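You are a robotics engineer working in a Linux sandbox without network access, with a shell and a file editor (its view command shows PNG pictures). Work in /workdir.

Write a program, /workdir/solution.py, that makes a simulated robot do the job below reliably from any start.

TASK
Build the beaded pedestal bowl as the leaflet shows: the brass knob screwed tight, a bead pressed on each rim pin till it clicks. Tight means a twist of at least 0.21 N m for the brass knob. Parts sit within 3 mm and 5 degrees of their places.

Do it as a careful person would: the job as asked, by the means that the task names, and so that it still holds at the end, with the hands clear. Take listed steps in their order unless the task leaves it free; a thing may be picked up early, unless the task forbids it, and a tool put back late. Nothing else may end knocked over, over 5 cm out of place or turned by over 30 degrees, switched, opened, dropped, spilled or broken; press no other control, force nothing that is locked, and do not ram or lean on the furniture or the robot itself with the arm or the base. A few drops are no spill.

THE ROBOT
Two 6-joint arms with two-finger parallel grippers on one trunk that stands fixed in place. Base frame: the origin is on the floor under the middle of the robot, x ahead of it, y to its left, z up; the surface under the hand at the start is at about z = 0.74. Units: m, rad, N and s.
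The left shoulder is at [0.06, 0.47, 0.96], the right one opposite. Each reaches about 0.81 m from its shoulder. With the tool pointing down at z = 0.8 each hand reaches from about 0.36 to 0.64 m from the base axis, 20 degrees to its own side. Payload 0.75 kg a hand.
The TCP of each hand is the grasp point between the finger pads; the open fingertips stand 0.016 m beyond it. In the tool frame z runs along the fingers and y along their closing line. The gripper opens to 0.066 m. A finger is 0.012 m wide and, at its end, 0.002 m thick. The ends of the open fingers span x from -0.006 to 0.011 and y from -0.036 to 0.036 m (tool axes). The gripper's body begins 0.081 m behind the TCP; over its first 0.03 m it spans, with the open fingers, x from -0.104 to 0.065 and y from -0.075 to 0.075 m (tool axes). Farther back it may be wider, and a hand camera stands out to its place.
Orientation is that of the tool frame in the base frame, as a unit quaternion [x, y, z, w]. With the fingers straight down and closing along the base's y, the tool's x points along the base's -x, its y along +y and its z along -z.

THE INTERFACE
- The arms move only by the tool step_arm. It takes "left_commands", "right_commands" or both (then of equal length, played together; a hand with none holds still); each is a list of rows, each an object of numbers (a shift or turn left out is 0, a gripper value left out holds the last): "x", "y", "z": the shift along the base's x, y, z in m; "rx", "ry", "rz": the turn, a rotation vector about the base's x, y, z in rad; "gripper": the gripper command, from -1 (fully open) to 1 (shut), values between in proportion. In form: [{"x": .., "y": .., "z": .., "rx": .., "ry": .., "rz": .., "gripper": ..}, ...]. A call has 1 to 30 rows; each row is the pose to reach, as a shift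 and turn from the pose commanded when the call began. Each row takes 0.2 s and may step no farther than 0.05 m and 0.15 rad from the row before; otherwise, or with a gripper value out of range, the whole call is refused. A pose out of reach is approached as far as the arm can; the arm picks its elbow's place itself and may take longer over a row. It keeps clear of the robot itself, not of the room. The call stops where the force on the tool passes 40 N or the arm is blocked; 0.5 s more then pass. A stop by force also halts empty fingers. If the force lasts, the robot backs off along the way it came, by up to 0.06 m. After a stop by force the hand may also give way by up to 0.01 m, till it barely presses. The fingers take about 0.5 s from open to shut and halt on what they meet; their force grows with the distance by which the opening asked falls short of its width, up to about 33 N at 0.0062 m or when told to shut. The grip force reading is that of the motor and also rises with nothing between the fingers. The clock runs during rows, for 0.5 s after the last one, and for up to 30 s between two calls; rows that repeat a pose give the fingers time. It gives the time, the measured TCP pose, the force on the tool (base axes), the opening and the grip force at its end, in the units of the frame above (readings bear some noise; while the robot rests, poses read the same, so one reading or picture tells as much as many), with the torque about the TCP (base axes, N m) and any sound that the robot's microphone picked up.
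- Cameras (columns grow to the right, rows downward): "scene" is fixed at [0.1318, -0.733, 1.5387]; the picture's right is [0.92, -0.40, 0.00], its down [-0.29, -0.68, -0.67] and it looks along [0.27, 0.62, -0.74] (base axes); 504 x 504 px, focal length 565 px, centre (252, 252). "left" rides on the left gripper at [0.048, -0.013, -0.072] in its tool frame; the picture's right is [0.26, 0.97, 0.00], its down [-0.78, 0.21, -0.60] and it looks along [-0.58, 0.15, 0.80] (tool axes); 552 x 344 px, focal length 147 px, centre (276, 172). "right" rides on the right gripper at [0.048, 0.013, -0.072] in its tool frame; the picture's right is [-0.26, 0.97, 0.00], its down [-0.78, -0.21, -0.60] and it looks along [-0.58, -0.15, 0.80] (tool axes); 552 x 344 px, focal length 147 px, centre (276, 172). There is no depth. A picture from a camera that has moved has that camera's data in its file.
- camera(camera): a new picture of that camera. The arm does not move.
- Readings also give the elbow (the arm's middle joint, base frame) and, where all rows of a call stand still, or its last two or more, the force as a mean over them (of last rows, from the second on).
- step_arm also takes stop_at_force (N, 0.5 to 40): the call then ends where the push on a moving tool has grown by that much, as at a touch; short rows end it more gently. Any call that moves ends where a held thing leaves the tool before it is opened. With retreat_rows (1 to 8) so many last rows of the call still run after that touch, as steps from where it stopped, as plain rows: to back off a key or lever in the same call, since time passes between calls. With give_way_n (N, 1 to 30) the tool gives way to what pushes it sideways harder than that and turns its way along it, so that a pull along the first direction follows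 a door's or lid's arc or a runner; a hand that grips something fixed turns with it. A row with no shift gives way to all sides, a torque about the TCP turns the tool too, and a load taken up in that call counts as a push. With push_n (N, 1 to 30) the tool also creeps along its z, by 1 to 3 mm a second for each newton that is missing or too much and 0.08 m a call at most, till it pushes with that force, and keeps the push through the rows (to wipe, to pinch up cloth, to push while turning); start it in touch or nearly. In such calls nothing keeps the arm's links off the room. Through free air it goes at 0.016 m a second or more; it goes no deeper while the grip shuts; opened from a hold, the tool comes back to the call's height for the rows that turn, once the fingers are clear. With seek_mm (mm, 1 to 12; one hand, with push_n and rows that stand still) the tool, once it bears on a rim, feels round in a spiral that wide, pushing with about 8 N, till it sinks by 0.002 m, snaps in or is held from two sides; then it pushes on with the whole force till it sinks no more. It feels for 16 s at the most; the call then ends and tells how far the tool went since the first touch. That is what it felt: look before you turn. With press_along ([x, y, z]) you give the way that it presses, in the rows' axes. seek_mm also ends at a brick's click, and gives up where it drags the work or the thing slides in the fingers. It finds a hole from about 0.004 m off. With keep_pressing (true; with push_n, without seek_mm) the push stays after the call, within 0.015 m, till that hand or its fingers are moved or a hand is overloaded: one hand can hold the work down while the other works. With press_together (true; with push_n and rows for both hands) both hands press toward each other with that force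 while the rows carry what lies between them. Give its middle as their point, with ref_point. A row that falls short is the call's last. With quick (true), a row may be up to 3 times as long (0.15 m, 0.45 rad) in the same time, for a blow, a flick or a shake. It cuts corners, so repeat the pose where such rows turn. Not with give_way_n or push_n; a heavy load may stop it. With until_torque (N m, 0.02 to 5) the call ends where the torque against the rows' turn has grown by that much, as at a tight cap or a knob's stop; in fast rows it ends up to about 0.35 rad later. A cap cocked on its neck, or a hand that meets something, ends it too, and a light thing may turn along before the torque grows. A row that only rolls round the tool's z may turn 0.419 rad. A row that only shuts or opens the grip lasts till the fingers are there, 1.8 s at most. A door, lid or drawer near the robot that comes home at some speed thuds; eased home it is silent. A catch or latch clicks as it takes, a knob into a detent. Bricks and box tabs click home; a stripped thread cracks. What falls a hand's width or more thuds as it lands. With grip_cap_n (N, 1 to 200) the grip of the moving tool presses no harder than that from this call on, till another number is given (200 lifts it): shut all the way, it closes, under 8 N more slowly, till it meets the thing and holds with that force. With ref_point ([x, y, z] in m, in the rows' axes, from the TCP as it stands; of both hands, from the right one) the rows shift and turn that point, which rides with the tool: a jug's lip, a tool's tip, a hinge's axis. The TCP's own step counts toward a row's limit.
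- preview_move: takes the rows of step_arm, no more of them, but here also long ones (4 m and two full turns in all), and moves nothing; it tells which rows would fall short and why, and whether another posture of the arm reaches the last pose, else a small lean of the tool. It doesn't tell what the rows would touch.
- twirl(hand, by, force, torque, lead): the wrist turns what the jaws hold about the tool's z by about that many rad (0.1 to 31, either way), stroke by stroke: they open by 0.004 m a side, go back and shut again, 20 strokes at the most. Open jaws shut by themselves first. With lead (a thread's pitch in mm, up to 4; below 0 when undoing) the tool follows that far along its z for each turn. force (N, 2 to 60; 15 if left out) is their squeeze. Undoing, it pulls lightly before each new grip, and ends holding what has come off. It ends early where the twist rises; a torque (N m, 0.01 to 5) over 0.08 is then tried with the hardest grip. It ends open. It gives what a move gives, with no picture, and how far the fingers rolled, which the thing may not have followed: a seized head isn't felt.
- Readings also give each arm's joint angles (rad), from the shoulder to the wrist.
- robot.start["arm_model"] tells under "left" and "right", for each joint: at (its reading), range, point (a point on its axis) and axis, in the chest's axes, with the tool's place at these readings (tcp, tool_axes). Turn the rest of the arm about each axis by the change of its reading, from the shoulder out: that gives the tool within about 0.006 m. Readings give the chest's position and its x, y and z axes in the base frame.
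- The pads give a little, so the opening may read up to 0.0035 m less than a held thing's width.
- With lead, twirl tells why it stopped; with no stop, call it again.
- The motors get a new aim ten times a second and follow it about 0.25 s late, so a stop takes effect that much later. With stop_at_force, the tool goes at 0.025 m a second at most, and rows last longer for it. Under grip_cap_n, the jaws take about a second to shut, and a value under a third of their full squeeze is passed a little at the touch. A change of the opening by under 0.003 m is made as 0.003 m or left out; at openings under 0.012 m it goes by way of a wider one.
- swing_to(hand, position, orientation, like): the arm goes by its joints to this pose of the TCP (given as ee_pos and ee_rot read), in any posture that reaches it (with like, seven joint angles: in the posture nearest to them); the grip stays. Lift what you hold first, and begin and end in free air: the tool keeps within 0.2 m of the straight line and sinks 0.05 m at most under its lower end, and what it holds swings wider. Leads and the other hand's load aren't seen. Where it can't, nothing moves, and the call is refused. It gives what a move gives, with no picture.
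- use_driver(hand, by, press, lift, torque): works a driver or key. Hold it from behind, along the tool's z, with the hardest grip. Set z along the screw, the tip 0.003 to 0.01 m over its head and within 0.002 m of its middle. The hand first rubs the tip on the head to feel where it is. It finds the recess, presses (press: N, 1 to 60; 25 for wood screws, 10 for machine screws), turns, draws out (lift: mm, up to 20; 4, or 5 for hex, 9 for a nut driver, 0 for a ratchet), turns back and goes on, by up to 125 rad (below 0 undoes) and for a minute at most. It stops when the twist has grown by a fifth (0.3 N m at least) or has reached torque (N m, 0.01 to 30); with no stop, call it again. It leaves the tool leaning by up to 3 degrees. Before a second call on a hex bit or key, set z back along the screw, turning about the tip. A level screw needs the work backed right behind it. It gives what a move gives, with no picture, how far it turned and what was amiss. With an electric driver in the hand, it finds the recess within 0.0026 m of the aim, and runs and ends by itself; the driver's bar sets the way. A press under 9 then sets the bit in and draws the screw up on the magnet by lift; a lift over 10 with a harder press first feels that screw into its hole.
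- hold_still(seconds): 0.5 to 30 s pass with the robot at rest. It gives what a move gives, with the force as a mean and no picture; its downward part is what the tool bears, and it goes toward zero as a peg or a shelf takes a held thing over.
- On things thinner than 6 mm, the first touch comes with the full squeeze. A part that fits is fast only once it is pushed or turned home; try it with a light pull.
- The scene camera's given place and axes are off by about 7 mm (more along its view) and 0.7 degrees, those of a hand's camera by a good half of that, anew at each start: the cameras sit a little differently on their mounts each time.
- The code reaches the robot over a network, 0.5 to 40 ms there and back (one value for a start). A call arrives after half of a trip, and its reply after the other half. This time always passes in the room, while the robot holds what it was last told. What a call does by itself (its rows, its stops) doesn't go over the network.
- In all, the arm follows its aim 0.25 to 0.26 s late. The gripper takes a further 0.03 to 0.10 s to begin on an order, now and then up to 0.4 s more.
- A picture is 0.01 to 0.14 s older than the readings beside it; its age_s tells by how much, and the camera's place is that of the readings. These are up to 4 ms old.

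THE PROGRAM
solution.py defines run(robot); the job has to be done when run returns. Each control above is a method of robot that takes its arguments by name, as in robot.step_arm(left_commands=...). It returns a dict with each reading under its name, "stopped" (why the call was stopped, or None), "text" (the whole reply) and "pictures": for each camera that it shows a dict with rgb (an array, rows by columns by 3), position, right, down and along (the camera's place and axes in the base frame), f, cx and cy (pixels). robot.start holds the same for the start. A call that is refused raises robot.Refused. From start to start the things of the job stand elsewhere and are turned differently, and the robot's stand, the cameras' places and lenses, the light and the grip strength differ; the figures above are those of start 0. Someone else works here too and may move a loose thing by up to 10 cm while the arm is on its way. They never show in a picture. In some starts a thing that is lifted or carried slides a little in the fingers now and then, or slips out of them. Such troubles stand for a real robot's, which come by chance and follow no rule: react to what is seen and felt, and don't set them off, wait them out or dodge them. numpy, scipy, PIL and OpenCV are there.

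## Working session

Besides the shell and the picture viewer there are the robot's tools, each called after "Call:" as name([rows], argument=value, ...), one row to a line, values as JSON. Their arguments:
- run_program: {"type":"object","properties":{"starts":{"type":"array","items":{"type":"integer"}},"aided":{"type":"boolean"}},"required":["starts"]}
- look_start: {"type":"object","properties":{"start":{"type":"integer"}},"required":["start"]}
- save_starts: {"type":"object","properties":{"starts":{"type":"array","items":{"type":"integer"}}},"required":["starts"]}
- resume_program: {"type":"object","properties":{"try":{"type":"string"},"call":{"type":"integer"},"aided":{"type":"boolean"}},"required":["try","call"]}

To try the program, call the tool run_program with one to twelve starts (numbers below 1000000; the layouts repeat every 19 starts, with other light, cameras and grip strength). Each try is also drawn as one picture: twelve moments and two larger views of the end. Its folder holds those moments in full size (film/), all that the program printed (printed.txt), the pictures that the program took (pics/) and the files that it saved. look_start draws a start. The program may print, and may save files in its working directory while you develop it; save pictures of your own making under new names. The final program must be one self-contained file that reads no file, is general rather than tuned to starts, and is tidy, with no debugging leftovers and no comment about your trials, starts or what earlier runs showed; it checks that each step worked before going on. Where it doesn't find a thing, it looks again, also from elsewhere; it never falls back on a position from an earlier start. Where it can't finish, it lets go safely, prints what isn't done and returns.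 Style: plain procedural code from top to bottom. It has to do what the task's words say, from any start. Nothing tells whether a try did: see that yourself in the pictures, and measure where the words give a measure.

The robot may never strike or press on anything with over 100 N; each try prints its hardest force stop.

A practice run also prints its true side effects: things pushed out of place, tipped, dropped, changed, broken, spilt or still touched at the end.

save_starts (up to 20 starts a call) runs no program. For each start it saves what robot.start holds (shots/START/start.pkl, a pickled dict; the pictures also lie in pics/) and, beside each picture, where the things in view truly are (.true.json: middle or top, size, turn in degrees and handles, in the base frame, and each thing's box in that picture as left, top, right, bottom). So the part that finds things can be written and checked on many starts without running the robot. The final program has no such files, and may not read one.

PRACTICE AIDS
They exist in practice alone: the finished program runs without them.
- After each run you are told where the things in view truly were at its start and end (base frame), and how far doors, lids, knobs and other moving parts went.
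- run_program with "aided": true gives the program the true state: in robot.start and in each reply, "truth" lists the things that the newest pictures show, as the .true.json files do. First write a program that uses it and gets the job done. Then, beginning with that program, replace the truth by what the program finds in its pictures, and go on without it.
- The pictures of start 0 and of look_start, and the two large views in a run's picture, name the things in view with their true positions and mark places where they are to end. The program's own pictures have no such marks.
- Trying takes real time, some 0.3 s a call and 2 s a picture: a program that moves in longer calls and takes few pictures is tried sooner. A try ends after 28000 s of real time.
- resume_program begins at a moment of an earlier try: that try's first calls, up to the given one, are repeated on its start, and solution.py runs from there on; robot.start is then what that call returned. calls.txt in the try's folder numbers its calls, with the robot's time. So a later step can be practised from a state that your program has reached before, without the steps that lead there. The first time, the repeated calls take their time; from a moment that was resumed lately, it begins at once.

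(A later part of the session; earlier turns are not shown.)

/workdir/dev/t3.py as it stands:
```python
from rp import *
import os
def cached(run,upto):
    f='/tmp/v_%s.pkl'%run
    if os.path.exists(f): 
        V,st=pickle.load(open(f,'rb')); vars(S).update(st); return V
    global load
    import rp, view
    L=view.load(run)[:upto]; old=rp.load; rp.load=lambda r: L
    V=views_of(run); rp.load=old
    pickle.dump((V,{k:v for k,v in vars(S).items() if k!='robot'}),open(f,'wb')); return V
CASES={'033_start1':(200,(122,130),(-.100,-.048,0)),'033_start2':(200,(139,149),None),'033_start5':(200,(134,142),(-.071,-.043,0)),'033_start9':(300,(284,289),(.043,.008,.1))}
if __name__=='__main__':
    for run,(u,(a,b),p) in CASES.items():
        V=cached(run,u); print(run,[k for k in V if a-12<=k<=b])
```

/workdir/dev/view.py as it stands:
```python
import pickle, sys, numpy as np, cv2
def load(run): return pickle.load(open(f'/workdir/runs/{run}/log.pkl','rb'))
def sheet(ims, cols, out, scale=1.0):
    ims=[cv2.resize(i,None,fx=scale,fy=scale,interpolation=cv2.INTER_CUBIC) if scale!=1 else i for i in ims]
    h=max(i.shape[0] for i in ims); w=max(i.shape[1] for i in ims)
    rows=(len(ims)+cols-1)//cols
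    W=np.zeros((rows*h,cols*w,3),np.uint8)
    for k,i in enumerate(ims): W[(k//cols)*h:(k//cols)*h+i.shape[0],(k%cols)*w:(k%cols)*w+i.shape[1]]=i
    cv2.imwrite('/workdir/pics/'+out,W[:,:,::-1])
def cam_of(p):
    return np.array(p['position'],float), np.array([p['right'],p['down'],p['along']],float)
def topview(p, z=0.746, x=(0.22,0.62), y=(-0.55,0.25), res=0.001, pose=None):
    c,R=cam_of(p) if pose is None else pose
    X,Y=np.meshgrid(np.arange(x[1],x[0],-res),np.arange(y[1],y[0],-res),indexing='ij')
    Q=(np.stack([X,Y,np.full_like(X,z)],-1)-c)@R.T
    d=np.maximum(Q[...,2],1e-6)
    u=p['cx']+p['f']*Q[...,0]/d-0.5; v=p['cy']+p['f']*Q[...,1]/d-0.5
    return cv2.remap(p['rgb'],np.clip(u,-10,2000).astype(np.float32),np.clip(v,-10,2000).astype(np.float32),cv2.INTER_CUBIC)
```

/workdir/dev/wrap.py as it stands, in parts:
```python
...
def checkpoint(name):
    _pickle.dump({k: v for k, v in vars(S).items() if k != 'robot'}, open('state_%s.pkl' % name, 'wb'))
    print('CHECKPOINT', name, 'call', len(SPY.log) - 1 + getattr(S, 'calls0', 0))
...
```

Call:
run_program(starts=[18,19,20,21,22,23,24,25,26,27,28,29])

```text
start 18: the program ran to its end; ended at 1023 s after 627 calls; force stops 0; side effects: none; picture: runs/038_start18/film.png
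truly, at the start (base frame, m): marble plinth middle [0.453, -0.147, 0.801], turned -90.0 degrees; flared foot middle [0.318, -0.022, 0.772], turned -90.0 degrees; wooden collar middle [0.303, -0.117, 0.759], turned -90.0 degrees; fluted dish middle [0.453, 0.108, 0.781], turned -90.0 degrees; brass knob middle [0.303, -0.197, 0.756], turned -90.0 degrees; rim bead middle [0.313, -0.287, 0.766], turned -90.0 degrees; rim bead middle [0.313, -0.339, 0.766], turned -90.0 degrees; rim bead middle [0.313, -0.391, 0.766], turned -90.0 degrees; rim bead middle [0.313, -0.443, 0.766], turned -90.0 degrees; rim bead middle [0.383, -0.287, 0.766], turned -90.0 degrees; rim bead middle [0.383, -0.339, 0.766], turned -90.0 degrees; rim bead middle [0.383, -0.391, 0.766], turned -90.0 degrees; rim bead middle [0.383, -0.443, 0.766], turned -90.0 degrees; rim bead middle [0.453, -0.287, 0.766], turned -90.0 degrees; rim bead middle [0.453, -0.339, 0.766], turned -90.0 degrees; rim bead middle [0.453, -0.391, 0.766], turned -90.0 degrees
truly, at the end (base frame, m): marble plinth middle [0.452, -0.148, 0.801], turned -90.0 degrees; flared foot middle [0.451, -0.149, 0.79], turned -90.0 degrees; wooden collar middle [0.452, -0.148, 0.829], turned -91.0 degrees; fluted dish middle [0.452, -0.149, 0.877], turned -90.0 degrees; brass knob middle [0.452, -0.148, 0.856], turned -89.0 degrees; rim bead middle [0.383, -0.189, 0.909], turned -82.0 degrees; rim bead middle [0.412, -0.081, 0.909], turned -150.0 degrees; rim bead middle [0.452, -0.228, 0.909], turned -90.0 degrees; rim bead middle [0.531, -0.149, 0.909], turned -149.0 degrees; rim bead middle [0.491, -0.218, 0.909], turned -75.0 degrees; rim bead middle [0.383, -0.11, 0.909], turned -120.0 degrees; rim bead middle [0.52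, -0.11, 0.909], turned -120.0 degrees; rim bead middle [0.452, -0.07, 0.909], turned -134.0 degrees; rim bead middle [0.52, -0.189, 0.909], turned -163.0 degrees; rim bead middle [0.412, -0.218, 0.909], turned -29.0 degrees; rim bead middle [0.491, -0.081, 0.909], turned 167.0 degrees
Done.
wall 1505 cpu 61

start 19: the program ran to its end; ended at 1063 s after 653 calls; force stops 0; side effects: none; picture: runs/038_start19/film.png
truly, at the start (base frame, m): marble plinth middle [0.453, -0.147, 0.801], turned -90.0 degrees; flared foot middle [0.318, -0.022, 0.772], turned -90.0 degrees; wooden collar middle [0.303, -0.117, 0.759], turned -90.0 degrees; fluted dish middle [0.453, 0.108, 0.781], turned -90.0 degrees; brass knob middle [0.303, -0.197, 0.756], turned -90.0 degrees; rim bead middle [0.313, -0.287, 0.766], turned -90.0 degrees; rim bead middle [0.313, -0.339, 0.766], turned -90.0 degrees; rim bead middle [0.313, -0.391, 0.766], turned -90.0 degrees; rim bead middle [0.313, -0.443, 0.766], turned -90.0 degrees; rim bead middle [0.383, -0.287, 0.766], turned -90.0 degrees; rim bead middle [0.383, -0.339, 0.766], turned -90.0 degrees; rim bead middle [0.383, -0.391, 0.766], turned -90.0 degrees; rim bead middle [0.383, -0.443, 0.766], turned -90.0 degrees; rim bead middle [0.453, -0.287, 0.766], turned -90.0 degrees; rim bead middle [0.453, -0.339, 0.766], turned -90.0 degrees; rim bead middle [0.453, -0.391, 0.766], turned -90.0 degrees
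truly, at the end (base frame, m): marble plinth middle [0.452, -0.15, 0.801], turned -91.0 degrees; flared foot middle [0.452, -0.149, 0.79], turned -92.0 degrees; wooden collar middle [0.452, -0.149, 0.829], turned -91.0 degrees; fluted dish middle [0.452, -0.149, 0.877], turned -91.0 degrees; brass knob middle [0.452, -0.15, 0.856], turned -67.0 degrees; rim bead middle [0.382, -0.187, 0.909], turned -89.0 degrees; rim bead middle [0.414, -0.08, 0.909], turned -150.0 degrees; rim bead middle [0.45, -0.228, 0.909], turned -92.0 degrees; rim bead middle [0.531, -0.151, 0.909], turned -162.0 degrees; rim bead middle [0.49, -0.219, 0.909], turned -60.0 degrees; rim bead middle [0.384, -0.108, 0.909], turned -121.0 degrees; rim bead middle [0.521, -0.111, 0.909], turned -105.0 degrees; rim bead middle [0.454, -0.07, 0.909], turned -136.0 degrees; rim bead middle [0.519, -0.19, 0.909], turned -136.0 degrees; rim bead middle [0.411, -0.217, 0.909], turned -33.0 degrees; rim bead middle [0.493, -0.082, 0.909], turned 179.0 degrees
Done.
wall 1552 cpu 62

start 20: the program ran to its end; ended at 1033 s after 647 calls; force stops 0; side effects: none; picture: runs/038_start20/film.png
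truly, at the start (base frame, m): marble plinth middle [0.453, -0.147, 0.801], turned -90.0 degrees; flared foot middle [0.318, -0.022, 0.772], turned -90.0 degrees; wooden collar middle [0.303, -0.117, 0.759], turned -90.0 degrees; fluted dish middle [0.453, 0.108, 0.781], turned -90.0 degrees; brass knob middle [0.303, -0.197, 0.756], turned -90.0 degrees; rim bead middle [0.313, -0.287, 0.766], turned -90.0 degrees; rim bead middle [0.313, -0.339, 0.766], turned -90.0 degrees; rim bead middle [0.313, -0.391, 0.766], turned -90.0 degrees; rim bead middle [0.313, -0.443, 0.766], turned -90.0 degrees; rim bead middle [0.383, -0.287, 0.766], turned -90.0 degrees; rim bead middle [0.383, -0.339, 0.766], turned -90.0 degrees; rim bead middle [0.383, -0.391, 0.766], turned -90.0 degrees; rim bead middle [0.383, -0.443, 0.766], turned -90.0 degrees; rim bead middle [0.453, -0.287, 0.766], turned -90.0 degrees; rim bead middle [0.453, -0.339, 0.766], turned -90.0 degrees; rim bead middle [0.453, -0.391, 0.766], turned -90.0 degrees
truly, at the end (base frame, m): marble plinth middle [0.45, -0.148, 0.801], turned -92.0 degrees; flared foot middle [0.45, -0.148, 0.79], turned -90.0 degrees; wooden collar middle [0.45, -0.148, 0.829], turned -92.0 degrees; fluted dish middle [0.45, -0.148, 0.877], turned -92.0 degrees; brass knob middle [0.45, -0.148, 0.856], turned -69.0 degrees; rim bead middle [0.38, -0.185, 0.909], turned -92.0 degrees; rim bead middle [0.413, -0.078, 0.909], turned 152.0 degrees; rim bead middle [0.447, -0.227, 0.909], turned -89.0 degrees; rim bead middle [0.529, -0.151, 0.909], turned -166.0 degrees; rim bead middle [0.487, -0.218, 0.909], turned -59.0 degrees; rim bead middle [0.383, -0.106, 0.909], turned -120.0 degrees; rim bead middle [0.519, -0.111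, 0.909], turned -105.0 degrees; rim bead middle [0.453, -0.069, 0.909], turned -131.0 degrees; rim bead middle [0.517, -0.19, 0.909], turned -121.0 degrees; rim bead middle [0.408, -0.215, 0.909], turned -32.0 degrees; rim bead middle [0.492, -0.081, 0.909], turned 179.0 degrees
Done.
wall 1496 cpu 65

start 21: the program ran to its end; ended at 1015 s after 639 calls; force stops 0; side effects: none; picture: runs/038_start21/film.png
truly, at the start (base frame, m): marble plinth middle [0.453, -0.147, 0.801], turned -90.0 degrees; flared foot middle [0.318, -0.022, 0.772], turned -90.0 degrees; wooden collar middle [0.303, -0.117, 0.759], turned -90.0 degrees; fluted dish middle [0.453, 0.108, 0.781], turned -90.0 degrees; brass knob middle [0.303, -0.197, 0.756], turned -90.0 degrees; rim bead middle [0.313, -0.287, 0.766], turned -90.0 degrees; rim bead middle [0.313, -0.339, 0.766], turned -90.0 degrees; rim bead middle [0.313, -0.391, 0.766], turned -90.0 degrees; rim bead middle [0.313, -0.443, 0.766], turned -90.0 degrees; rim bead middle [0.383, -0.287, 0.766], turned -90.0 degrees; rim bead middle [0.383, -0.339, 0.766], turned -90.0 degrees; rim bead middle [0.383, -0.391, 0.766], turned -90.0 degrees; rim bead middle [0.383, -0.443, 0.766], turned -90.0 degrees; rim bead middle [0.453, -0.287, 0.766], turned -90.0 degrees; rim bead middle [0.453, -0.339, 0.766], turned -90.0 degrees; rim bead middle [0.453, -0.391, 0.766], turned -90.0 degrees
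truly, at the end (base frame, m): marble plinth middle [0.452, -0.148, 0.801], turned -91.0 degrees; flared foot middle [0.452, -0.148, 0.79], turned -92.0 degrees; wooden collar middle [0.452, -0.148, 0.829], turned -91.0 degrees; fluted dish middle [0.452, -0.149, 0.877], turned -91.0 degrees; brass knob middle [0.452, -0.148, 0.856], turned -70.0 degrees; rim bead middle [0.383, -0.187, 0.909], turned -93.0 degrees; rim bead middle [0.414, -0.08, 0.909], turned -140.0 degrees; rim bead middle [0.45, -0.228, 0.909], turned -88.0 degrees; rim bead middle [0.531, -0.151, 0.909], turned -165.0 degrees; rim bead middle [0.49, -0.218, 0.909], turned 165.0 degrees; rim bead middle [0.385, -0.108, 0.909], turned -105.0 degrees; rim bead middle [0.521, -0.111, 0.909], turned -103.0 degrees; rim bead middle [0.454, -0.07, 0.909], turned -135.0 degrees; rim bead middle [0.519, -0.19, 0.909], turned -121.0 degrees; rim bead middle [0.411, -0.216, 0.909], turned -18.0 degrees; rim bead middle [0.493, -0.081, 0.909], turned -161.0 degrees
Done.
wall 1444 cpu 63

start 22: the program ran to its end; ended at 1761 s after 1013 calls; force stops 1, the hardest at 40 N; side effects: none; picture: runs/038_start22/film.png
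truly, at the start (base frame, m): marble plinth middle [0.449, -0.132, 0.801], turned -88.0 degrees; flared foot middle [0.31, -0.011, 0.772], turned -88.0 degrees; wooden collar middle [0.298, -0.106, 0.759], turned -88.0 degrees; fluted dish middle [0.441, 0.123, 0.781], turned -88.0 degrees; brass knob middle [0.3, -0.186, 0.756], turned -88.0 degrees; rim bead middle [0.313, -0.276, 0.766], turned -88.0 degrees; rim bead middle [0.314, -0.328, 0.766], turned -88.0 degrees; rim bead middle [0.316, -0.38, 0.766], turned -88.0 degrees; rim bead middle [0.317, -0.432, 0.766], turned -88.0 degrees; rim bead middle [0.383, -0.274, 0.766], turned -88.0 degrees; rim bead middle [0.384, -0.326, 0.766], turned -88.0 degrees; rim bead middle [0.386, -0.378, 0.766], turned -88.0 degrees; rim bead middle [0.387, -0.43, 0.766], turned -88.0 degrees; rim bead middle [0.453, -0.272, 0.766], turned -88.0 degrees; rim bead middle [0.454, -0.324, 0.766], turned -88.0 degrees; rim bead middle [0.456, -0.376, 0.766], turned -88.0 degrees
truly, at the end (base frame, m): marble plinth middle [0.448, -0.134, 0.801], turned -89.0 degrees; flared foot middle [0.447, -0.135, 0.79], turned -89.0 degrees; wooden collar middle [0.448, -0.134, 0.829], turned -89.0 degrees; fluted dish middle [0.447, -0.134, 0.877], turned -91.0 degrees; brass knob middle [0.448, -0.134, 0.856], turned -65.0 degrees; rim bead middle [0.378, -0.172, 0.909], turned -90.0 degrees; rim bead middle [0.41, -0.065, 0.909], turned 137.0 degrees; rim bead middle [0.446, -0.213, 0.909], turned -88.0 degrees; rim bead middle [0.526, -0.136, 0.909], turned -162.0 degrees; rim bead middle [0.485, -0.203, 0.909], turned -134.0 degrees; rim bead middle [0.38, -0.093, 0.909], turned -104.0 degrees; rim bead middle [0.517, -0.096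, 0.909], turned -136.0 degrees; rim bead middle [0.449, -0.055, 0.909], turned -132.0 degrees; rim bead middle [0.515, -0.175, 0.909], turned -119.0 degrees; rim bead middle [0.406, -0.202, 0.909], turned -43.0 degrees; rim bead middle [0.488, -0.067, 0.909], turned 167.0 degrees
Done.
wall 2302 cpu 162

start 23: the program ran to its end; ended at 1055 s after 670 calls; force stops 0; side effects: none; picture: runs/038_start23/film.png
truly, at the start (base frame, m): marble plinth middle [0.453, -0.16, 0.801], turned -89.0 degrees; flared foot middle [0.316, -0.037, 0.772], turned -89.0 degrees; wooden collar middle [0.303, -0.132, 0.759], turned -89.0 degrees; fluted dish middle [0.449, 0.095, 0.781], turned -89.0 degrees; brass knob middle [0.304, -0.212, 0.756], turned -89.0 degrees; rim bead middle [0.315, -0.302, 0.766], turned -89.0 degrees; rim bead middle [0.316, -0.354, 0.766], turned -89.0 degrees; rim bead middle [0.317, -0.406, 0.766], turned -89.0 degrees; rim bead middle [0.318, -0.458, 0.766], turned -89.0 degrees; rim bead middle [0.385, -0.301, 0.766], turned -89.0 degrees; rim bead middle [0.386, -0.353, 0.766], turned -89.0 degrees; rim bead middle [0.387, -0.405, 0.766], turned -89.0 degrees; rim bead middle [0.388, -0.457, 0.766], turned -89.0 degrees; rim bead middle [0.455, -0.3, 0.766], turned -89.0 degrees; rim bead middle [0.456, -0.352, 0.766], turned -89.0 degrees; rim bead middle [0.457, -0.404, 0.766], turned -89.0 degrees
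truly, at the end (base frame, m): marble plinth middle [0.452, -0.161, 0.801], turned -90.0 degrees; flared foot middle [0.452, -0.161, 0.79], turned -89.0 degrees; wooden collar middle [0.453, -0.161, 0.829], turned -91.0 degrees; fluted dish middle [0.452, -0.161, 0.877], turned -91.0 degrees; brass knob middle [0.452, -0.161, 0.856], turned -67.0 degrees; rim bead middle [0.383, -0.2, 0.909], turned -89.0 degrees; rim bead middle [0.414, -0.092, 0.909], turned 168.0 degrees; rim bead middle [0.451, -0.24, 0.909], turned -90.0 degrees; rim bead middle [0.531, -0.162, 0.909], turned -148.0 degrees; rim bead middle [0.491, -0.23, 0.909], turned -44.0 degrees; rim bead middle [0.384, -0.121, 0.909], turned -90.0 degrees; rim bead middle [0.521, -0.122, 0.909], turned -107.0 degrees; rim bead middle [0.453, -0.082, 0.909], turned -134.0 degrees; rim bead middle [0.52, -0.201, 0.909], turned -105.0 degrees; rim bead middle [0.412, -0.229, 0.909], turned -17.0 degrees; rim bead middle [0.493, -0.093, 0.909], turned -163.0 degrees
Done.
wall 1518 cpu 53

start 24: the program ran to its end; ended at 1003 s after 633 calls; force stops 0; side effects: none; picture: runs/038_start24/film.png
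truly, at the start (base frame, m): marble plinth middle [0.453, -0.147, 0.801], turned -90.0 degrees; flared foot middle [0.318, -0.022, 0.772], turned -90.0 degrees; wooden collar middle [0.303, -0.117, 0.759], turned -90.0 degrees; fluted dish middle [0.453, 0.108, 0.781], turned -90.0 degrees; brass knob middle [0.303, -0.197, 0.756], turned -90.0 degrees; rim bead middle [0.313, -0.287, 0.766], turned -90.0 degrees; rim bead middle [0.313, -0.339, 0.766], turned -90.0 degrees; rim bead middle [0.313, -0.391, 0.766], turned -90.0 degrees; rim bead middle [0.313, -0.443, 0.766], turned -90.0 degrees; rim bead middle [0.383, -0.287, 0.766], turned -90.0 degrees; rim bead middle [0.383, -0.339, 0.766], turned -90.0 degrees; rim bead middle [0.383, -0.391, 0.766], turned -90.0 degrees; rim bead middle [0.383, -0.443, 0.766], turned -90.0 degrees; rim bead middle [0.453, -0.287, 0.766], turned -90.0 degrees; rim bead middle [0.453, -0.339, 0.766], turned -90.0 degrees; rim bead middle [0.453, -0.391, 0.766], turned -90.0 degrees
truly, at the end (base frame, m): marble plinth middle [0.452, -0.149, 0.801], turned -91.0 degrees; flared foot middle [0.452, -0.148, 0.79], turned -91.0 degrees; wooden collar middle [0.452, -0.148, 0.829], turned -91.0 degrees; fluted dish middle [0.452, -0.148, 0.877], turned -91.0 degrees; brass knob middle [0.452, -0.149, 0.856], turned -68.0 degrees; rim bead middle [0.382, -0.186, 0.909], turned -91.0 degrees; rim bead middle [0.414, -0.079, 0.909], turned -151.0 degrees; rim bead middle [0.45, -0.227, 0.909], turned -92.0 degrees; rim bead middle [0.53, -0.15, 0.909], turned -152.0 degrees; rim bead middle [0.489, -0.217, 0.909], turned -60.0 degrees; rim bead middle [0.384, -0.107, 0.909], turned -120.0 degrees; rim bead middle [0.521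, -0.11, 0.909], turned -102.0 degrees; rim bead middle [0.453, -0.069, 0.909], turned -136.0 degrees; rim bead middle [0.519, -0.189, 0.909], turned -135.0 degrees; rim bead middle [0.41, -0.215, 0.909], turned -32.0 degrees; rim bead middle [0.493, -0.08, 0.909], turned -180.0 degrees
Done.
wall 1461 cpu 56

start 25: the program ran to its end; ended at 1093 s after 679 calls; force stops 0; side effects: none; picture: runs/038_start25/film.png
truly, at the start (base frame, m): marble plinth middle [0.453, -0.147, 0.801], turned -90.0 degrees; flared foot middle [0.318, -0.022, 0.772], turned -90.0 degrees; wooden collar middle [0.303, -0.117, 0.759], turned -90.0 degrees; fluted dish middle [0.453, 0.108, 0.781], turned -90.0 degrees; brass knob middle [0.303, -0.197, 0.756], turned -90.0 degrees; rim bead middle [0.313, -0.287, 0.766], turned -90.0 degrees; rim bead middle [0.313, -0.339, 0.766], turned -90.0 degrees; rim bead middle [0.313, -0.391, 0.766], turned -90.0 degrees; rim bead middle [0.313, -0.443, 0.766], turned -90.0 degrees; rim bead middle [0.383, -0.287, 0.766], turned -90.0 degrees; rim bead middle [0.383, -0.339, 0.766], turned -90.0 degrees; rim bead middle [0.383, -0.391, 0.766], turned -90.0 degrees; rim bead middle [0.383, -0.443, 0.766], turned -90.0 degrees; rim bead middle [0.453, -0.287, 0.766], turned -90.0 degrees; rim bead middle [0.453, -0.339, 0.766], turned -90.0 degrees; rim bead middle [0.453, -0.391, 0.766], turned -90.0 degrees
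truly, at the end (base frame, m): marble plinth middle [0.452, -0.147, 0.801], turned -91.0 degrees; flared foot middle [0.452, -0.147, 0.79], turned -91.0 degrees; wooden collar middle [0.451, -0.148, 0.829], turned -91.0 degrees; fluted dish middle [0.452, -0.148, 0.877], turned -91.0 degrees; brass knob middle [0.452, -0.147, 0.856], turned -66.0 degrees; rim bead middle [0.383, -0.185, 0.909], turned -97.0 degrees; rim bead middle [0.415, -0.078, 0.909], turned -90.0 degrees; rim bead middle [0.49, -0.217, 0.909], turned -59.0 degrees; rim bead middle [0.385, -0.106, 0.909], turned -112.0 degrees; rim bead middle [0.522, -0.11, 0.909], turned -106.0 degrees; rim bead middle [0.454, -0.069, 0.909], turned -136.0 degrees; rim bead middle [0.411, -0.215, 0.909], turned -30.0 degrees; rim bead middle [0.373, -0.146, 0.909], turned -95.0 degrees; bowl project board middle [0.403, -0.147, 0.751], turned -90.0 degrees
Done.
wall 1532 cpu 55

start 26: the program ran to its end; ended at 1004 s after 630 calls; force stops 0; side effects: none; picture: runs/038_start26/film.png
truly, at the start (base frame, m): marble plinth middle [0.456, -0.136, 0.801], turned -90.0 degrees; flared foot middle [0.321, -0.011, 0.772], turned -90.0 degrees; wooden collar middle [0.306, -0.106, 0.759], turned -90.0 degrees; fluted dish middle [0.455, 0.119, 0.781], turned -90.0 degrees; brass knob middle [0.307, -0.186, 0.756], turned -90.0 degrees; rim bead middle [0.317, -0.276, 0.766], turned -90.0 degrees; rim bead middle [0.317, -0.328, 0.766], turned -90.0 degrees; rim bead middle [0.318, -0.38, 0.766], turned -90.0 degrees; rim bead middle [0.318, -0.432, 0.766], turned -90.0 degrees; rim bead middle [0.387, -0.276, 0.766], turned -90.0 degrees; rim bead middle [0.387, -0.328, 0.766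], turned -90.0 degrees; rim bead middle [0.388, -0.38, 0.766], turned -90.0 degrees; rim bead middle [0.388, -0.432, 0.766], turned -90.0 degrees; rim bead middle [0.457, -0.276, 0.766], turned -90.0 degrees; rim bead middle [0.457, -0.328, 0.766], turned -90.0 degrees; rim bead middle [0.458, -0.38, 0.766], turned -90.0 degrees
truly, at the end (base frame, m): marble plinth middle [0.457, -0.137, 0.801], turned -92.0 degrees; flared foot middle [0.457, -0.137, 0.79], turned -92.0 degrees; wooden collar middle [0.457, -0.137, 0.829], turned -91.0 degrees; fluted dish middle [0.457, -0.137, 0.877], turned -92.0 degrees; brass knob middle [0.457, -0.137, 0.856], turned -66.0 degrees; rim bead middle [0.387, -0.174, 0.909], turned -91.0 degrees; rim bead middle [0.42, -0.067, 0.909], turned 149.0 degrees; rim bead middle [0.536, -0.14, 0.909], turned -161.0 degrees; rim bead middle [0.494, -0.207, 0.909], turned -59.0 degrees; rim bead middle [0.39, -0.095, 0.909], turned -120.0 degrees; rim bead middle [0.527, -0.1, 0.909], turned -106.0 degrees; rim bead middle [0.524, -0.179, 0.909], turned -130.0 degrees; rim bead middle [0.415, -0.204, 0.909], turned -33.0 degrees; rim bead middle [0.499, -0.07, 0.909], turned 179.0 degrees; rim bead middle [0.378, -0.134, 0.909], turned -90.0 degrees; bowl project board middle [0.406, -0.136, 0.751], turned -90.0 degrees
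Done.
wall 1507 cpu 56

start 27: the program ran to its end; ended at 985 s after 623 calls; force stops 0; side effects: none; picture: runs/038_start27/film.png
truly, at the start (base frame, m): marble plinth middle [0.444, -0.169, 0.801], turned -87.0 degrees; flared foot middle [0.303, -0.051, 0.772], turned -87.0 degrees; wooden collar middle [0.293, -0.146, 0.759], turned -87.0 degrees; fluted dish middle [0.432, 0.086, 0.781], turned -87.0 degrees; brass knob middle [0.296, -0.226, 0.756], turned -87.0 degrees; rim bead middle [0.311, -0.316, 0.766], turned -87.0 degrees; rim bead middle [0.313, -0.367, 0.766], turned -87.0 degrees; rim bead middle [0.316, -0.419, 0.766], turned -87.0 degrees; rim bead middle [0.318, -0.471, 0.766], turned -87.0 degrees; rim bead middle [0.381, -0.312, 0.766], turned -87.0 degrees; rim bead middle [0.383, -0.364, 0.766], turned -87.0 degrees; rim bead middle [0.386, -0.416, 0.766], turned -87.0 degrees; rim bead middle [0.388, -0.468, 0.766], turned -87.0 degrees; rim bead middle [0.451, -0.309, 0.766], turned -87.0 degrees; rim bead middle [0.453, -0.361, 0.766], turned -87.0 degrees; rim bead middle [0.456, -0.413, 0.766], turned -87.0 degrees
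truly, at the end (base frame, m): marble plinth middle [0.443, -0.172, 0.801], turned -90.0 degrees; flared foot middle [0.443, -0.171, 0.79], turned -89.0 degrees; wooden collar middle [0.443, -0.171, 0.829], turned -89.0 degrees; fluted dish middle [0.443, -0.171, 0.877], turned -90.0 degrees; brass knob middle [0.443, -0.172, 0.856], turned -64.0 degrees; rim bead middle [0.375, -0.211, 0.909], turned -87.0 degrees; rim bead middle [0.403, -0.103, 0.909], turned 167.0 degrees; rim bead middle [0.444, -0.25, 0.909], turned -88.0 degrees; rim bead middle [0.522, -0.171, 0.909], turned -148.0 degrees; rim bead middle [0.483, -0.239, 0.909], turned -56.0 degrees; rim bead middle [0.374, -0.132, 0.909], turned -102.0 degrees; rim bead middle [0.511, -0.131, 0.909], turned -99.0 degrees; rim bead middle [0.443, -0.092, 0.909], turned -119.0 degrees; rim bead middle [0.512, -0.21, 0.909], turned -117.0 degrees; rim bead middle [0.404, -0.24, 0.909], turned -30.0 degrees; rim bead middle [0.482, -0.103, 0.909], turned -178.0 degrees
Done.
wall 1443 cpu 54

start 28: the program ran to its end; ended at 974 s after 619 calls; force stops 0; side effects: none; picture: runs/038_start28/film.png
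truly, at the start (base frame, m): marble plinth middle [0.453, -0.147, 0.801], turned -90.0 degrees; flared foot middle [0.318, -0.022, 0.772], turned -90.0 degrees; wooden collar middle [0.303, -0.117, 0.759], turned -90.0 degrees; fluted dish middle [0.453, 0.108, 0.781], turned -90.0 degrees; brass knob middle [0.303, -0.197, 0.756], turned -90.0 degrees; rim bead middle [0.313, -0.287, 0.766], turned -90.0 degrees; rim bead middle [0.313, -0.339, 0.766], turned -90.0 degrees; rim bead middle [0.313, -0.391, 0.766], turned -90.0 degrees; rim bead middle [0.313, -0.443, 0.766], turned -90.0 degrees; rim bead middle [0.383, -0.287, 0.766], turned -90.0 degrees; rim bead middle [0.383, -0.339, 0.766], turned -90.0 degrees; rim bead middle [0.383, -0.391, 0.766], turned -90.0 degrees; rim bead middle [0.383, -0.443, 0.766], turned -90.0 degrees; rim bead middle [0.453, -0.287, 0.766], turned -90.0 degrees; rim bead middle [0.453, -0.339, 0.766], turned -90.0 degrees; rim bead middle [0.453, -0.391, 0.766], turned -90.0 degrees
truly, at the end (base frame, m): marble plinth middle [0.453, -0.148, 0.801], turned -92.0 degrees; flared foot middle [0.452, -0.148, 0.79], turned -91.0 degrees; wooden collar middle [0.452, -0.148, 0.829], turned -91.0 degrees; fluted dish middle [0.454, -0.148, 0.877], turned -92.0 degrees; brass knob middle [0.453, -0.148, 0.856], turned -66.0 degrees; rim bead middle [0.384, -0.186, 0.909], turned -93.0 degrees; rim bead middle [0.416, -0.079, 0.909], turned 152.0 degrees; rim bead middle [0.451, -0.227, 0.909], turned -90.0 degrees; rim bead middle [0.533, -0.151, 0.909], turned -151.0 degrees; rim bead middle [0.491, -0.218, 0.909], turned -73.0 degrees; rim bead middle [0.386, -0.107, 0.909], turned -117.0 degrees; rim bead middle [0.523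, -0.111, 0.909], turned -107.0 degrees; rim bead middle [0.456, -0.069, 0.909], turned -136.0 degrees; rim bead middle [0.521, -0.19, 0.909], turned -135.0 degrees; rim bead middle [0.412, -0.216, 0.909], turned -32.0 degrees; rim bead middle [0.495, -0.081, 0.909], turned 178.0 degrees
Done.
wall 1517 cpu 52

start 29: the program ran to its end; ended at 991 s after 626 calls; force stops 0; side effects: none; picture: runs/038_start29/film.png
truly, at the start (base frame, m): marble plinth middle [0.453, -0.147, 0.801], turned -90.0 degrees; flared foot middle [0.318, -0.022, 0.772], turned -90.0 degrees; wooden collar middle [0.303, -0.117, 0.759], turned -90.0 degrees; fluted dish middle [0.453, 0.108, 0.781], turned -90.0 degrees; brass knob middle [0.303, -0.197, 0.756], turned -90.0 degrees; rim bead middle [0.313, -0.287, 0.766], turned -90.0 degrees; rim bead middle [0.313, -0.339, 0.766], turned -90.0 degrees; rim bead middle [0.313, -0.391, 0.766], turned -90.0 degrees; rim bead middle [0.313, -0.443, 0.766], turned -90.0 degrees; rim bead middle [0.383, -0.287, 0.766], turned -90.0 degrees; rim bead middle [0.383, -0.339, 0.766], turned -90.0 degrees; rim bead middle [0.383, -0.391, 0.766], turned -90.0 degrees; rim bead middle [0.383, -0.443, 0.766], turned -90.0 degrees; rim bead middle [0.453, -0.287, 0.766], turned -90.0 degrees; rim bead middle [0.453, -0.339, 0.766], turned -90.0 degrees; rim bead middle [0.453, -0.391, 0.766], turned -90.0 degrees
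truly, at the end (base frame, m): marble plinth middle [0.452, -0.151, 0.801], turned -93.0 degrees; flared foot middle [0.452, -0.15, 0.79], turned -93.0 degrees; wooden collar middle [0.452, -0.15, 0.829], turned -93.0 degrees; fluted dish middle [0.452, -0.15, 0.877], turned -93.0 degrees; brass knob middle [0.452, -0.151, 0.856], turned -68.0 degrees; rim bead middle [0.382, -0.185, 0.909], turned -89.0 degrees; rim bead middle [0.417, -0.079, 0.909], turned -150.0 degrees; rim bead middle [0.448, -0.229, 0.909], turned -92.0 degrees; rim bead middle [0.531, -0.154, 0.909], turned -152.0 degrees; rim bead middle [0.488, -0.22, 0.909], turned -75.0 degrees; rim bead middle [0.386, -0.106, 0.909], turned -121.0 degrees; rim bead middle [0.523, -0.114, 0.909], turned -130.0 degrees; rim bead middle [0.457, -0.071, 0.909], turned -135.0 degrees; rim bead middle [0.518, -0.193, 0.909], turned -119.0 degrees; rim bead middle [0.409, -0.216, 0.909], turned -30.0 degrees; rim bead middle [0.496, -0.084, 0.909], turned 165.0 degrees
Done.
wall 1537 cpu 55
```

```bash
cd /workdir; mkdir -p dev/bak038; cp dev/p[1-5]_*.py dev/bak038/
cat > dev/final.sh <<'E'
#!/bin/bash
cd /workdir; cat dev/p[1-5]_*.py | grep -v '^ *checkpoint(' | sed 's/\[:NBEADS\]//' > solution.py; python -m py_compile solution.py; grep -c . solution.py
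E
chmod +x dev/final.sh; dev/final.sh; python dev/sum.py 038 | cut -c1-200
```

```text
1196
== 038_start18
  confirm knob False p [-101.2  -47.4   -0. ] tilt [-0.  0.] sw -0.36 out 0.43 ring nan pins nan n 31 #108
  places_round knob [-100.  -50.    0.] -> [[-119, 33, 0]] #118
  fit_any_way 3 views centre [-119.9   32.6   11.3] axis [-0.02  0.01  1.  ] sw -0.35 out 0.94 ring nan pins nan n 202 #127
  search [('knob', array([-119.9,   32.6,   11.3]), array([-0.02,  0.01,  1.  ]))] #127
  snaps [15.0, 11.6, 11.8, 21.3, 15.3, 9.2, 9.7, 22.6, 21.1, 24.8, 12.3, 13.7] withstands ['0.38'] ['wall 1505']
== 038_start19
  collar d[0.2 0.2 0.3] F[-0.9 -0.2 -2.2] T[-0. -0.3 -7.1]
  bead d[0.1 0.  0.9] T[-0.6 -0.1 -8.7]
  bead d[1.1 0.2 4.4] T[-0.6 0.1 -7.2]
  snaps [7.6, 23.4, 25.5, 13.3, 10.0, 16.9, 13.1, 23.4, 13.9, 17.3, 15.2, 22.9] withstands ['0.35'] ['wall 1552']
== 038_start20
  foot d[0.5 0.3 4.7] T[ 0.1 -0.2 -4.7]
  confirm dish False p [ 50.3 255.6   0. ] tilt [0. 0.] sw 0.17 out 0.25 ring 0.11 pins 0.00 n 20 #76
  places_round dish [ 50. 255.   0.] -> [[-41, 254, 0]] #83
  fit_any_way 3 views centre [-40.7 252.1  54.8] axis [-0.  0.  1.] sw -0.20 out 0.93 ring 0.90 pins 0.93 n 559 #89
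  search [('dish', array([-40.7, 252.1,  54.8]), array([-0.,  0.,  1.]))] #89
  bead d[2.  0.2 1.5] T[ -0.7 -0.5 -11.6]
  bead d[1.1 0.1 0.5] T[-0.2 -0.1 -9.3]
  bead d[0.2 0.1 0.9] T[-0.2 -0.4 -7.5]
  snaps [11.5, 18.5, 19.6, 9.6, 23.9, 15.2, 22.1, 23.5, 15.4, 16.2, 14.3, 15.9] withstands ['0.33'] ['wall 1496']
== 038_start21
  confirm foot False p [-84.8 124.8  -0. ] tilt [0. 0.] sw -0.04 out 0.24 ring 0.31 pins nan n 21 #29
  places_round foot [-85. 125.   0.] -> [[-11, 112, 0]] #37
  fit_any_way 3 views centre [-10.1 112.4  44.8] axis [0. 0. 1.] sw -0.27 out 1.00 ring 0.98 pins nan n 263 #46
  search [('foot', array([-10.1, 112.4,  44.8]), array([0., 0., 1.]))] #46
  bead d[0.8 0.1 0.8] T[-0.8 -0.2 -8.4]
  bead d[1.7 0.1 2.8] T[ 0.1 -0.6 -7.9]
  snaps [16.2, 14.6, 16.6, 18.0, 23.1, 14.3, 9.4, 15.8, 17.1, 19.8, 10.3, 14.6] withstands ['0.33'] ['wall 1444']
== 038_start22
  bead d[0.4 0.3 1.5] T[ -0.7 -0.4 -11.9]
  bead d[0.6 0.2 1.1] T[ -0.2 -0.3 -10.8]
  bead d[0.5 0.1 1. ] T[ -0.7 -0.3 -12.7]
  bead d[0.6 0.1 2.5] T[ -0.9 -1.1 -13.4]
  bead d[0.6 0.8 9.4] T[ -2. -1.1 -10.8]
  confirm bead False p [ 87.1 -75.8 152.5] tilt [ 0. -0.] sw 0.10 out 0.32 ring nan pins nan n 23 #553
  confirm bead False p [ 85.5 -69.1 152.5] tilt [0. 0.] sw 0.02 out 0.06 ring nan pins nan n 12 #555
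  confirm bead False p [ 86.3 -71.8 152.5] tilt [0. 0.] sw 0.08 out 0.15 ring nan pins nan n 15 #557
  places_round bead [ 84. -72.   0.] -> [] #565
  places_round bead [ 48.  -1. 100.] -> [[52, 27, 100]] #572
  fit_any_way 3 views centre [ 51.2  24.6 111.9] axis [-0.83  0.27  0.49] sw -0.17 out 0.95 ring 0.97 pins nan n 225 #578
  search [('bead', array([ 51.2,  24.6, 111.9]), array([-0.83,  0.27,  0.49]))] #578
  plan_rest tcp [-110.   92.   19.] lean [-18.   1.] tilt 66 #592
  places_round bead [-118.   91.    0.] -> [[-110, 90, 0], [-107, 87, 10]] #608
  fit_any_way 3 views centre [-110.5   88.7   11.2] axis [ 0.78 -0.35  0.51] sw -0.08 out 0.99 ring 1.00 pins nan n 212 #618
  search [('bead', array([-110.5,   88.7,   11.2]), array([ 0.78, -0.35,  0.51]))] #618
  plan_rest tcp [-112.   92.   21.] lean [-21.  -8.] tilt 35 #628
  places_round bead [-112.   92.    0.] -> [[-110, 88, 0], [-110, 85, 10]] #643
  fit_any_way 3 views centre [-111.7   86.3   11.3] axis [ 0.1  -0.52  0.85] sw -0.12 out 0.99 ring 1.00 pins nan n 238 #653
  search [('bead', array([-111.7,   86.3,   11.3]), array([ 0.1 , -0.52,  0.85]))] #653
  plan_rest tcp [-75. 146.  21.] lean [-12. -18.] tilt 9 #664
  places_round bead [-73. 151.   0.] -> [[-71, 153, 0], [-74, 147, 10]] #679
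  fit_any_way 3 views centre [-73.1 151.4  10.2] axis [0.03 0.01 1.  ] sw -0.10 out 1.00 ring 0.71 pins nan n 250 #687
  search [('bead', array([-73.1, 151.4,  10.2]), array([0.03, 0.01, 1.  ]))] #687
  bead d[0.3 0.2 2. ] T[ 0.7 0. -9.1]
  !! stopped in row 2 (right hand): the force on the tool passed its limit at 40 N (the readings are from after the stop); the commanded pose is now the measured one None tcp [ 85.  -76.7 188.2] w 0.0
  plan_rest tcp [-112.   93.   19.] lean [-19.  -5.] tilt 116 #740
  places_round bead [-113.   94.    0.] -> [[-114, 84, 0], [-114, 81, 10]] #755
  fit_any_way 3 views centre [-115.8   84.4   11. ] axis [-0.39  0.88  0.28] sw -0.08 out 1.00 ring 1.00 pins nan n 214 #765
  search [('bead', array([-115.8,   84.4,   11. ]), array([ 0.39, -0.88, -0.28]))] #765
  plan_rest tcp [-108.   92.   20.] lean [-15.   6.] tilt 82 #778
  places_round bead [-106.   96.    0.] -> [[-110, 86, 0], [-107, 86, 10]] #793
  fit_any_way 3 views centre [-109.5   86.6   11.3] axis [ 0.34  0.94 -0.07] sw -0.07 out 0.99 ring 1.00 pins nan n 211 #803
  search [('bead', array([-109.5,   86.6,   11.3]), array([-0.34, -0.94,  0.07]))] #803
  plan_rest tcp [-113.   94.   19.] lean [-23. -10.] tilt 41 #815
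  places_round bead [-112.   93.    0.] -> [[-107, 83, 0], [-107, 80, 10]] #830
  fit_any_way 3 views centre [-108.2   83.7   11.2] axis [ 0.28 -0.82  0.51] sw -0.09 out 1.00 ring 0.69 pins nan n 200 #840
  search [('bead', array([-108.2,   83.7,   11.2]), array([ 0.28, -0.82,  0.51]))] #840
  plan_rest tcp [-112.   93.   19.] lean [-20.  -7.] tilt 30 #850
  places_round bead [-112.   92.    0.] -> [[-113, 79, 0], [-110, 76, 10]] #865
  fit_any_way 3 views centre [-112.1   78.4   11.4] axis [ 0.41 -0.79  0.45] sw -0.13 out 0.99 ring nan pins nan n 195 #875
  search [('bead', array([-112.1,   78.4,   11.4]), array([ 0.41, -0.79,  0.45]))] #875
  plan_rest tcp [-109.   92.   23.] lean [-15.   5.] tilt 39 #885
  places_round bead [-107.   93.    0.] -> [[-117, 89, 0], [-114, 86, 10]] #900
  fit_any_way 3 views centre [-115.7   88.5   11.4] axis [-0.8  -0.56  0.22] sw -0.21 out 0.98 ring 1.00 pins nan n 214 #910
  search [('bead', array([-115.7,   88.5,   11.4]), array([-0.8 , -0.56,  0.22]))] #910
  plan_rest tcp [-112.  135.   16.] lean [39. -7.] tilt 14 #923
  places_round bead [-111.  143.    0.] -> [[-112, 145, 0], [-112, 142, 10]] #940
  fit_any_way 3 views centre [-110.8  144.    10.3] axis [-0.02  0.02  1.  ] sw -0.11 out 0.99 ring 0.94 pins nan n 259 #949
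  search [('bead', array([-110.8,  144. ,   10.3]), array([-0.02,  0.02,  1.  ]))] #949
  bead d[0.1 0.  0.8] T[ -0.3 -0.5 -12.4]
  snaps [16.4, 11.0, 10.4, 11.1, 9.2, 16.3, 25.4, 28.4, 14.6, 13.1, 12.7, 12.9] withstands ['0.33'] ['wall 2302']
== 038_start23
  foot d[0.3 0.3 5.6] T[-0.8 -0.8 -7.3]
  dish d[3.2 1.9 6.7] T[-0.1 -0. -7.2]
  bead d[0.9 0.2 0.2] T[-0.4 -0.3 -8.7]
  snaps [23.2, 15.3, 14.5, 22.0, 14.0, 9.2, 17.4, 21.1, 16.5, 22.5, 13.4, 19.0] withstands ['0.34'] ['wall 1518']
== 038_start24
  bead d[0.7 0.4 1.4] T[ 0.1 0.3 -14.3]
  snaps [12.6, 11.0, 18.1, 11.6, 8.4, 28.6, 22.4, 24.5, 14.8, 25.4, 18.8, 11.2] withstands ['0.33'] ['wall 1461']
== 038_start25
  bead d[1.5 0.3 8.8] T[ 0.1 -0.5 -9.6]
  snaps [13.5, 6.4, 21.8, 7.3, 21.7, 16.7, 12.9, 11.9, 24.4, 13.7, 19.7, 7.5] withstands ['0.32'] ['wall 1532']
== 038_start26

  snaps [13.9, 15.0, 12.6, 18.4, 21.0, 10.2, 13.2, 19.7, 23.0, 16.2, 21.6, 10.5] withstands ['0.33'] ['wall 1507']
== 038_start27
  bead d[0.6 0.1 0.9] T[ -0.7 -0.3 -10.4]
  bead d[1.4 0.1 0.6] T[ -0.3 -0.8 -11.2]
  snaps [15.2, 17.0, 15.2, 20.5, 10.5, 19.1, 13.2, 14.5, 10.2, 18.2, 15.0, 9.0] withstands ['0.32'] ['wall 1443']
== 038_start28
  bead d[0.6 0.2 1. ] T[ -0. -0.2 -13.9]
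  snaps [8.6, 20.7, 9.4, 18.1, 13.2, 21.7, 9.3, 23.4, 14.3, 10.2, 16.8, 13.5] withstands ['0.34'] ['wall 1517']
== 038_start29
  dish d[1.  1.7 3.8] T[-0.8 -0.3 -8.2]
  bead d[0.6 0.1 0.8] T[ -0.5 -0.7 -12.1]
  snaps [21.7, 18.5, 26.7, 20.3, 16.5, 13.5, 17.2, 23.8, 19.9, 23.6, 15.4, 18.5] withstands ['0.36'] ['wall 1537']
```

```bash
cd /workdir; grep -n "#5[2-5][0-9]$" runs/038_start22/trace.txt | cut -c1-190; echo; grep -B12 -A6 "thread_on True hole \[ 0.1 -0.5 -9.6\]" runs/038_start25/trace.txt | cut -c1-170; grep -h "stroke\|tighten" runs/038_start18/trace.txt | cut -c1-170
```

```text
268:confirm bead True p [ -19.7 -139.8   10. ] tilt [-0.  0.] sw 0.05 out 0.72 ring 1.00 pins nan n 68 #521
269:confirm bead True p [ -19.8 -139.6   10. ] tilt [-0.  0.] sw -0.06 out 0.78 ring 1.00 pins nan n 72 #523
270:settle miss [ 0.2 -0.   0.2] step [0.6 0.5 0.6] tcp [ -16.8 -144.8   28.5] w 36.0 F [4.5, 1.1, -4.8]  #525
271:see_held True held [-2.1 -0.6 25.2] tilt [-0.8 -2.5] last sw -0.39 out 0.70 ring 0.88 pins nan n 33 #528
272:plan_pin pin 10 lean [10. 12.] yaw -46 #528
273:see_held True held [-1.5 -1.1 34.2] tilt [  9.7 -14.2] last sw -0.68 out 0.93 ring 1.00 pins nan n 44 #531
274:see_stack True yaw -3.1 p [49.4 -0.9 95.6] tilt [-0.  -0.1] sw -0.17 out 1.00 ring 1.00 pins 0.96 n 198 #531
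275:see_held True held [-2.3 -1.4 34.1] tilt [-0.9  0.3] last sw -0.57 out 0.59 ring 0.00 pins nan n 24 #533
276:see_held True held [-1.8 -1.2 34.6] tilt [-0.2 -1.5] last sw -0.46 out 0.90 ring 0.88 pins nan n 41 #535
277:see_stack True yaw -3.0 p [48.7 -0.8 94.9] tilt [-0. -0.] sw -0.27 out 0.94 ring 1.00 pins 0.95 n 140 #535
278:settle miss [0.4 0.5 6.6] step [13.2 -0.9  0.2] tcp [ 87.  -66.1 207.4] w 20.4 F [-5.5, -3.1, -1.6]  #538
279:thread_on True hole [ -2.   -1.1 -10.8] tcp [ 85.8 -67.1 189.8] w 20.4 F [-7.3, -4.8, -1.3]  #539
280:let_go tcp [ 85.9 -67.  189.4] w 36.4 F [-7.3, -4.6, -1.3]  #540
281:see_stack True yaw -3.1 p [48.5 -1.3 94.8] tilt [-0.  -0.1] sw -0.26 out 0.94 ring 0.93 pins 0.82 n 136 #543
282:settle miss [0.5 0.  4.1] step [8.2 1.3 0.8] tcp [ 86.3 -74.3 193.6] w 0.0 F [1.8, 0.0, -1.2]  #546
283:press_bead pin 10 t 888 #551
284:confirm bead False p [ 87.1 -75.8 152.5] tilt [ 0. -0.] sw 0.10 out 0.32 ring nan pins nan n 23 #553
285:confirm bead False p [ 85.5 -69.1 152.5] tilt [0. 0.] sw 0.02 out 0.06 ring nan pins nan n 12 #555
286:confirm bead False p [ 86.3 -71.8 152.5] tilt [0. 0.] sw 0.08 out 0.15 ring nan pins nan n 15 #557

plan_grip bead lean [13. 12.] yaw -47 #470
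confirm bead True p [ -89.7 -191.7   10. ] tilt [ 0. -0.] sw -0.06 out 0.81 ring 1.00 pins nan n 74 #473
confirm bead True p [ -89.9 -191.8   10. ] tilt [0. 0.] sw -0.27 out 0.90 ring 1.00 pins nan n 81 #475
settle miss [ 0.7 -0.   2. ] step [ 6.9  3.1 -2.4] tcp [ -85.2 -196.1   30.3] w 36.0 F [3.2, -0.1, -2.7]  #482
see_held True held [-0.1 -1.  29.5] tilt [  9.9 -12.4] last sw -0.08 out 0.89 ring 0.94 pins nan n 40 #485
plan_pin pin 4 lean [1. 1.] yaw -48 #485
see_held True held [-1.6 -0.9 22.9] tilt [-9.5 16.4] last sw -0.61 out 0.59 ring 0.62 pins nan n 30 #488
see_stack True yaw -1.1 p [50.1 -0.3 95.7] tilt [0. 0.] sw 0.00 out 1.00 ring 0.96 pins 0.91 n 143 #488
see_held True held [-0.7 -1.  21. ] tilt [1.9 2.2] last sw 0.07 out 0.79 ring 0.75 pins nan n 34 #490
see_held True held [-0.5 -1.3 20.7] tilt [ 0.8 -0.3] last sw 0.25 out 1.00 ring 1.00 pins nan n 41 #492
see_stack False yaw -13.1 p [49.7 -0.8 95.5] tilt [-0. -0.] sw -0.00 out 1.00 ring nan pins nan n 6 #492
settle miss [0.4 0.5 6.4] step [12.2 -0.7  0.6] tcp [ 16.4  63.6 192.4] w 20.1 F [6.2, 5.5, 0.5]  #495
thread_on True hole [ 0.1 -0.5 -9.6] tcp [ 16.5  62.9 176.4] w 20.1 F [-5.4, -3.8, 0.0]  #496
let_go tcp [ 16.7  63.1 176.3] w 36.3 F [1.8, 1.7, 0.9]  #497
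see_stack True yaw -1.0 p [50.3 -0.4 95.6] tilt [0. 0.] sw -0.05 out 0.95 ring 0.75 pins 0.93 n 131 #501
settle miss [-0.2  0.4  9.4] step [17.7 -1.6 -1.7] tcp [  9.9  71.2 198.9] w 0.0 F [3.7, 4.3, 3.2]  #503
   !! None snap tcp [  8.4  71.6 188.4] w 0.0 F [5.6, 7.6, 12.9]  #506
press_bead pin 4 t 841 #507
CHECKPOINT bead4 call 507
stroke False q6 2.38 T [-0.18, 0.21, 0.07] tcp [ 50.2  -1.5 127.2] w 26.9 F [4.5, 3.6, 11.5]  #149
stroke False q6 2.40 T [-0.1, 0.04, 0.07] tcp [ 50.2  -1.4 125.8] w 26.9 F [2.9, 4.1, 11.1]  #160
stroke False q6 2.40 T [0.02, -0.04, 0.05] tcp [ 50.1  -0.9 124.7] w 26.9 F [2.5, 2.1, 10.1]  #169
stroke False q6 2.40 T [0.06, -0.05, 0.05] tcp [ 50.   -1.6 123.8] w 27.1 F [2.9, 3.3, 11.1]  #178
stroke False q6 2.40 T [-0.22, 0.21, 0.07] tcp [ 50.2  -1.2 121.9] w 27.1 F [4.2, 4.6, 13.1]  #189
stroke False q6 2.40 T [-0.17, 0.21, 0.04] tcp [ 50.1  -1.4 121.3] w 27.0 F [5.5, 2.5, 12.3]  #203
stroke False q6 2.40 T [-0.19, 0.21, 0.09] tcp [ 50.2  -1.  122.2] w 26.9 F [5.9, 4.9, 11.0]  #215
stroke True q6 1.66 T [0.06, -0.21, -0.2] tcp [ 50.3  -0.7 120.3] w 26.9 F [-3.3, -2.4, 0.7] STOP #224
tighten 0.38 [0.0, 0.15, 0.19, 0.26, 0.36, 0.39] tcp [ 47.7   0.1 121.9] w 27.0 F [0.7, 0.3, 7.2]  #241
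```

```bash
cd /workdir/dev; cat t4.py | head -30; cat > t20.py <<'E'
from rp import *
from PIL import Image
ims=[]
for run,idx in (('038_start25',(485,488,490,492)),('038_start22',(528,531,533,535))):
    L=load(run)
    for i in idx:
        rgb=L[i]['reply']['pictures']['right']['rgb']; c=rgb[130:230,225:325]
        ims.append(cv2.resize((255*(c/255.)**0.8).astype(np.uint8),(350,350),interpolation=cv2.INTER_CUBIC))
Image.fromarray(np.vstack([np.hstack(ims[:4]),np.hstack(ims[4:])])).save('/workdir/pics/a.png')
E
python t20.py
```

```text
from t3 import *
def crop(view,p,half=0.03,size=270):
    u=project(view,np.array(p)); d=(np.array(p)-view.c)@view.R[:,2]; r=view.f*half/d; s=size/(2*r)
    M=np.array([[s,0,-s*(u[0]-r-.5)-.5],[0,s,-s*(u[1]-r-.5)-.5]])
    return cv2.warpAffine(view.rgb,M,(size,size),flags=cv2.INTER_CUBIC)
if __name__=='__main__':
  ims=[]
  for run,ks,p in (('033_start1',[115,118,121,124,127,130],(-.099,-.047,.01)),('033_start2',[132,135,138,141,145,149],(-.035,.019,.01)),('033_start5',[127,130,133,135,139,142],(-.069,-.041,.01)),('033_start9',[279,281,283,285,287,289],(.043,.008,.11))):
    V=cached(run,0)
    for k in ks: ims.append(crop(V[k],p)); 
  sheet(ims,6,'a.png')
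```

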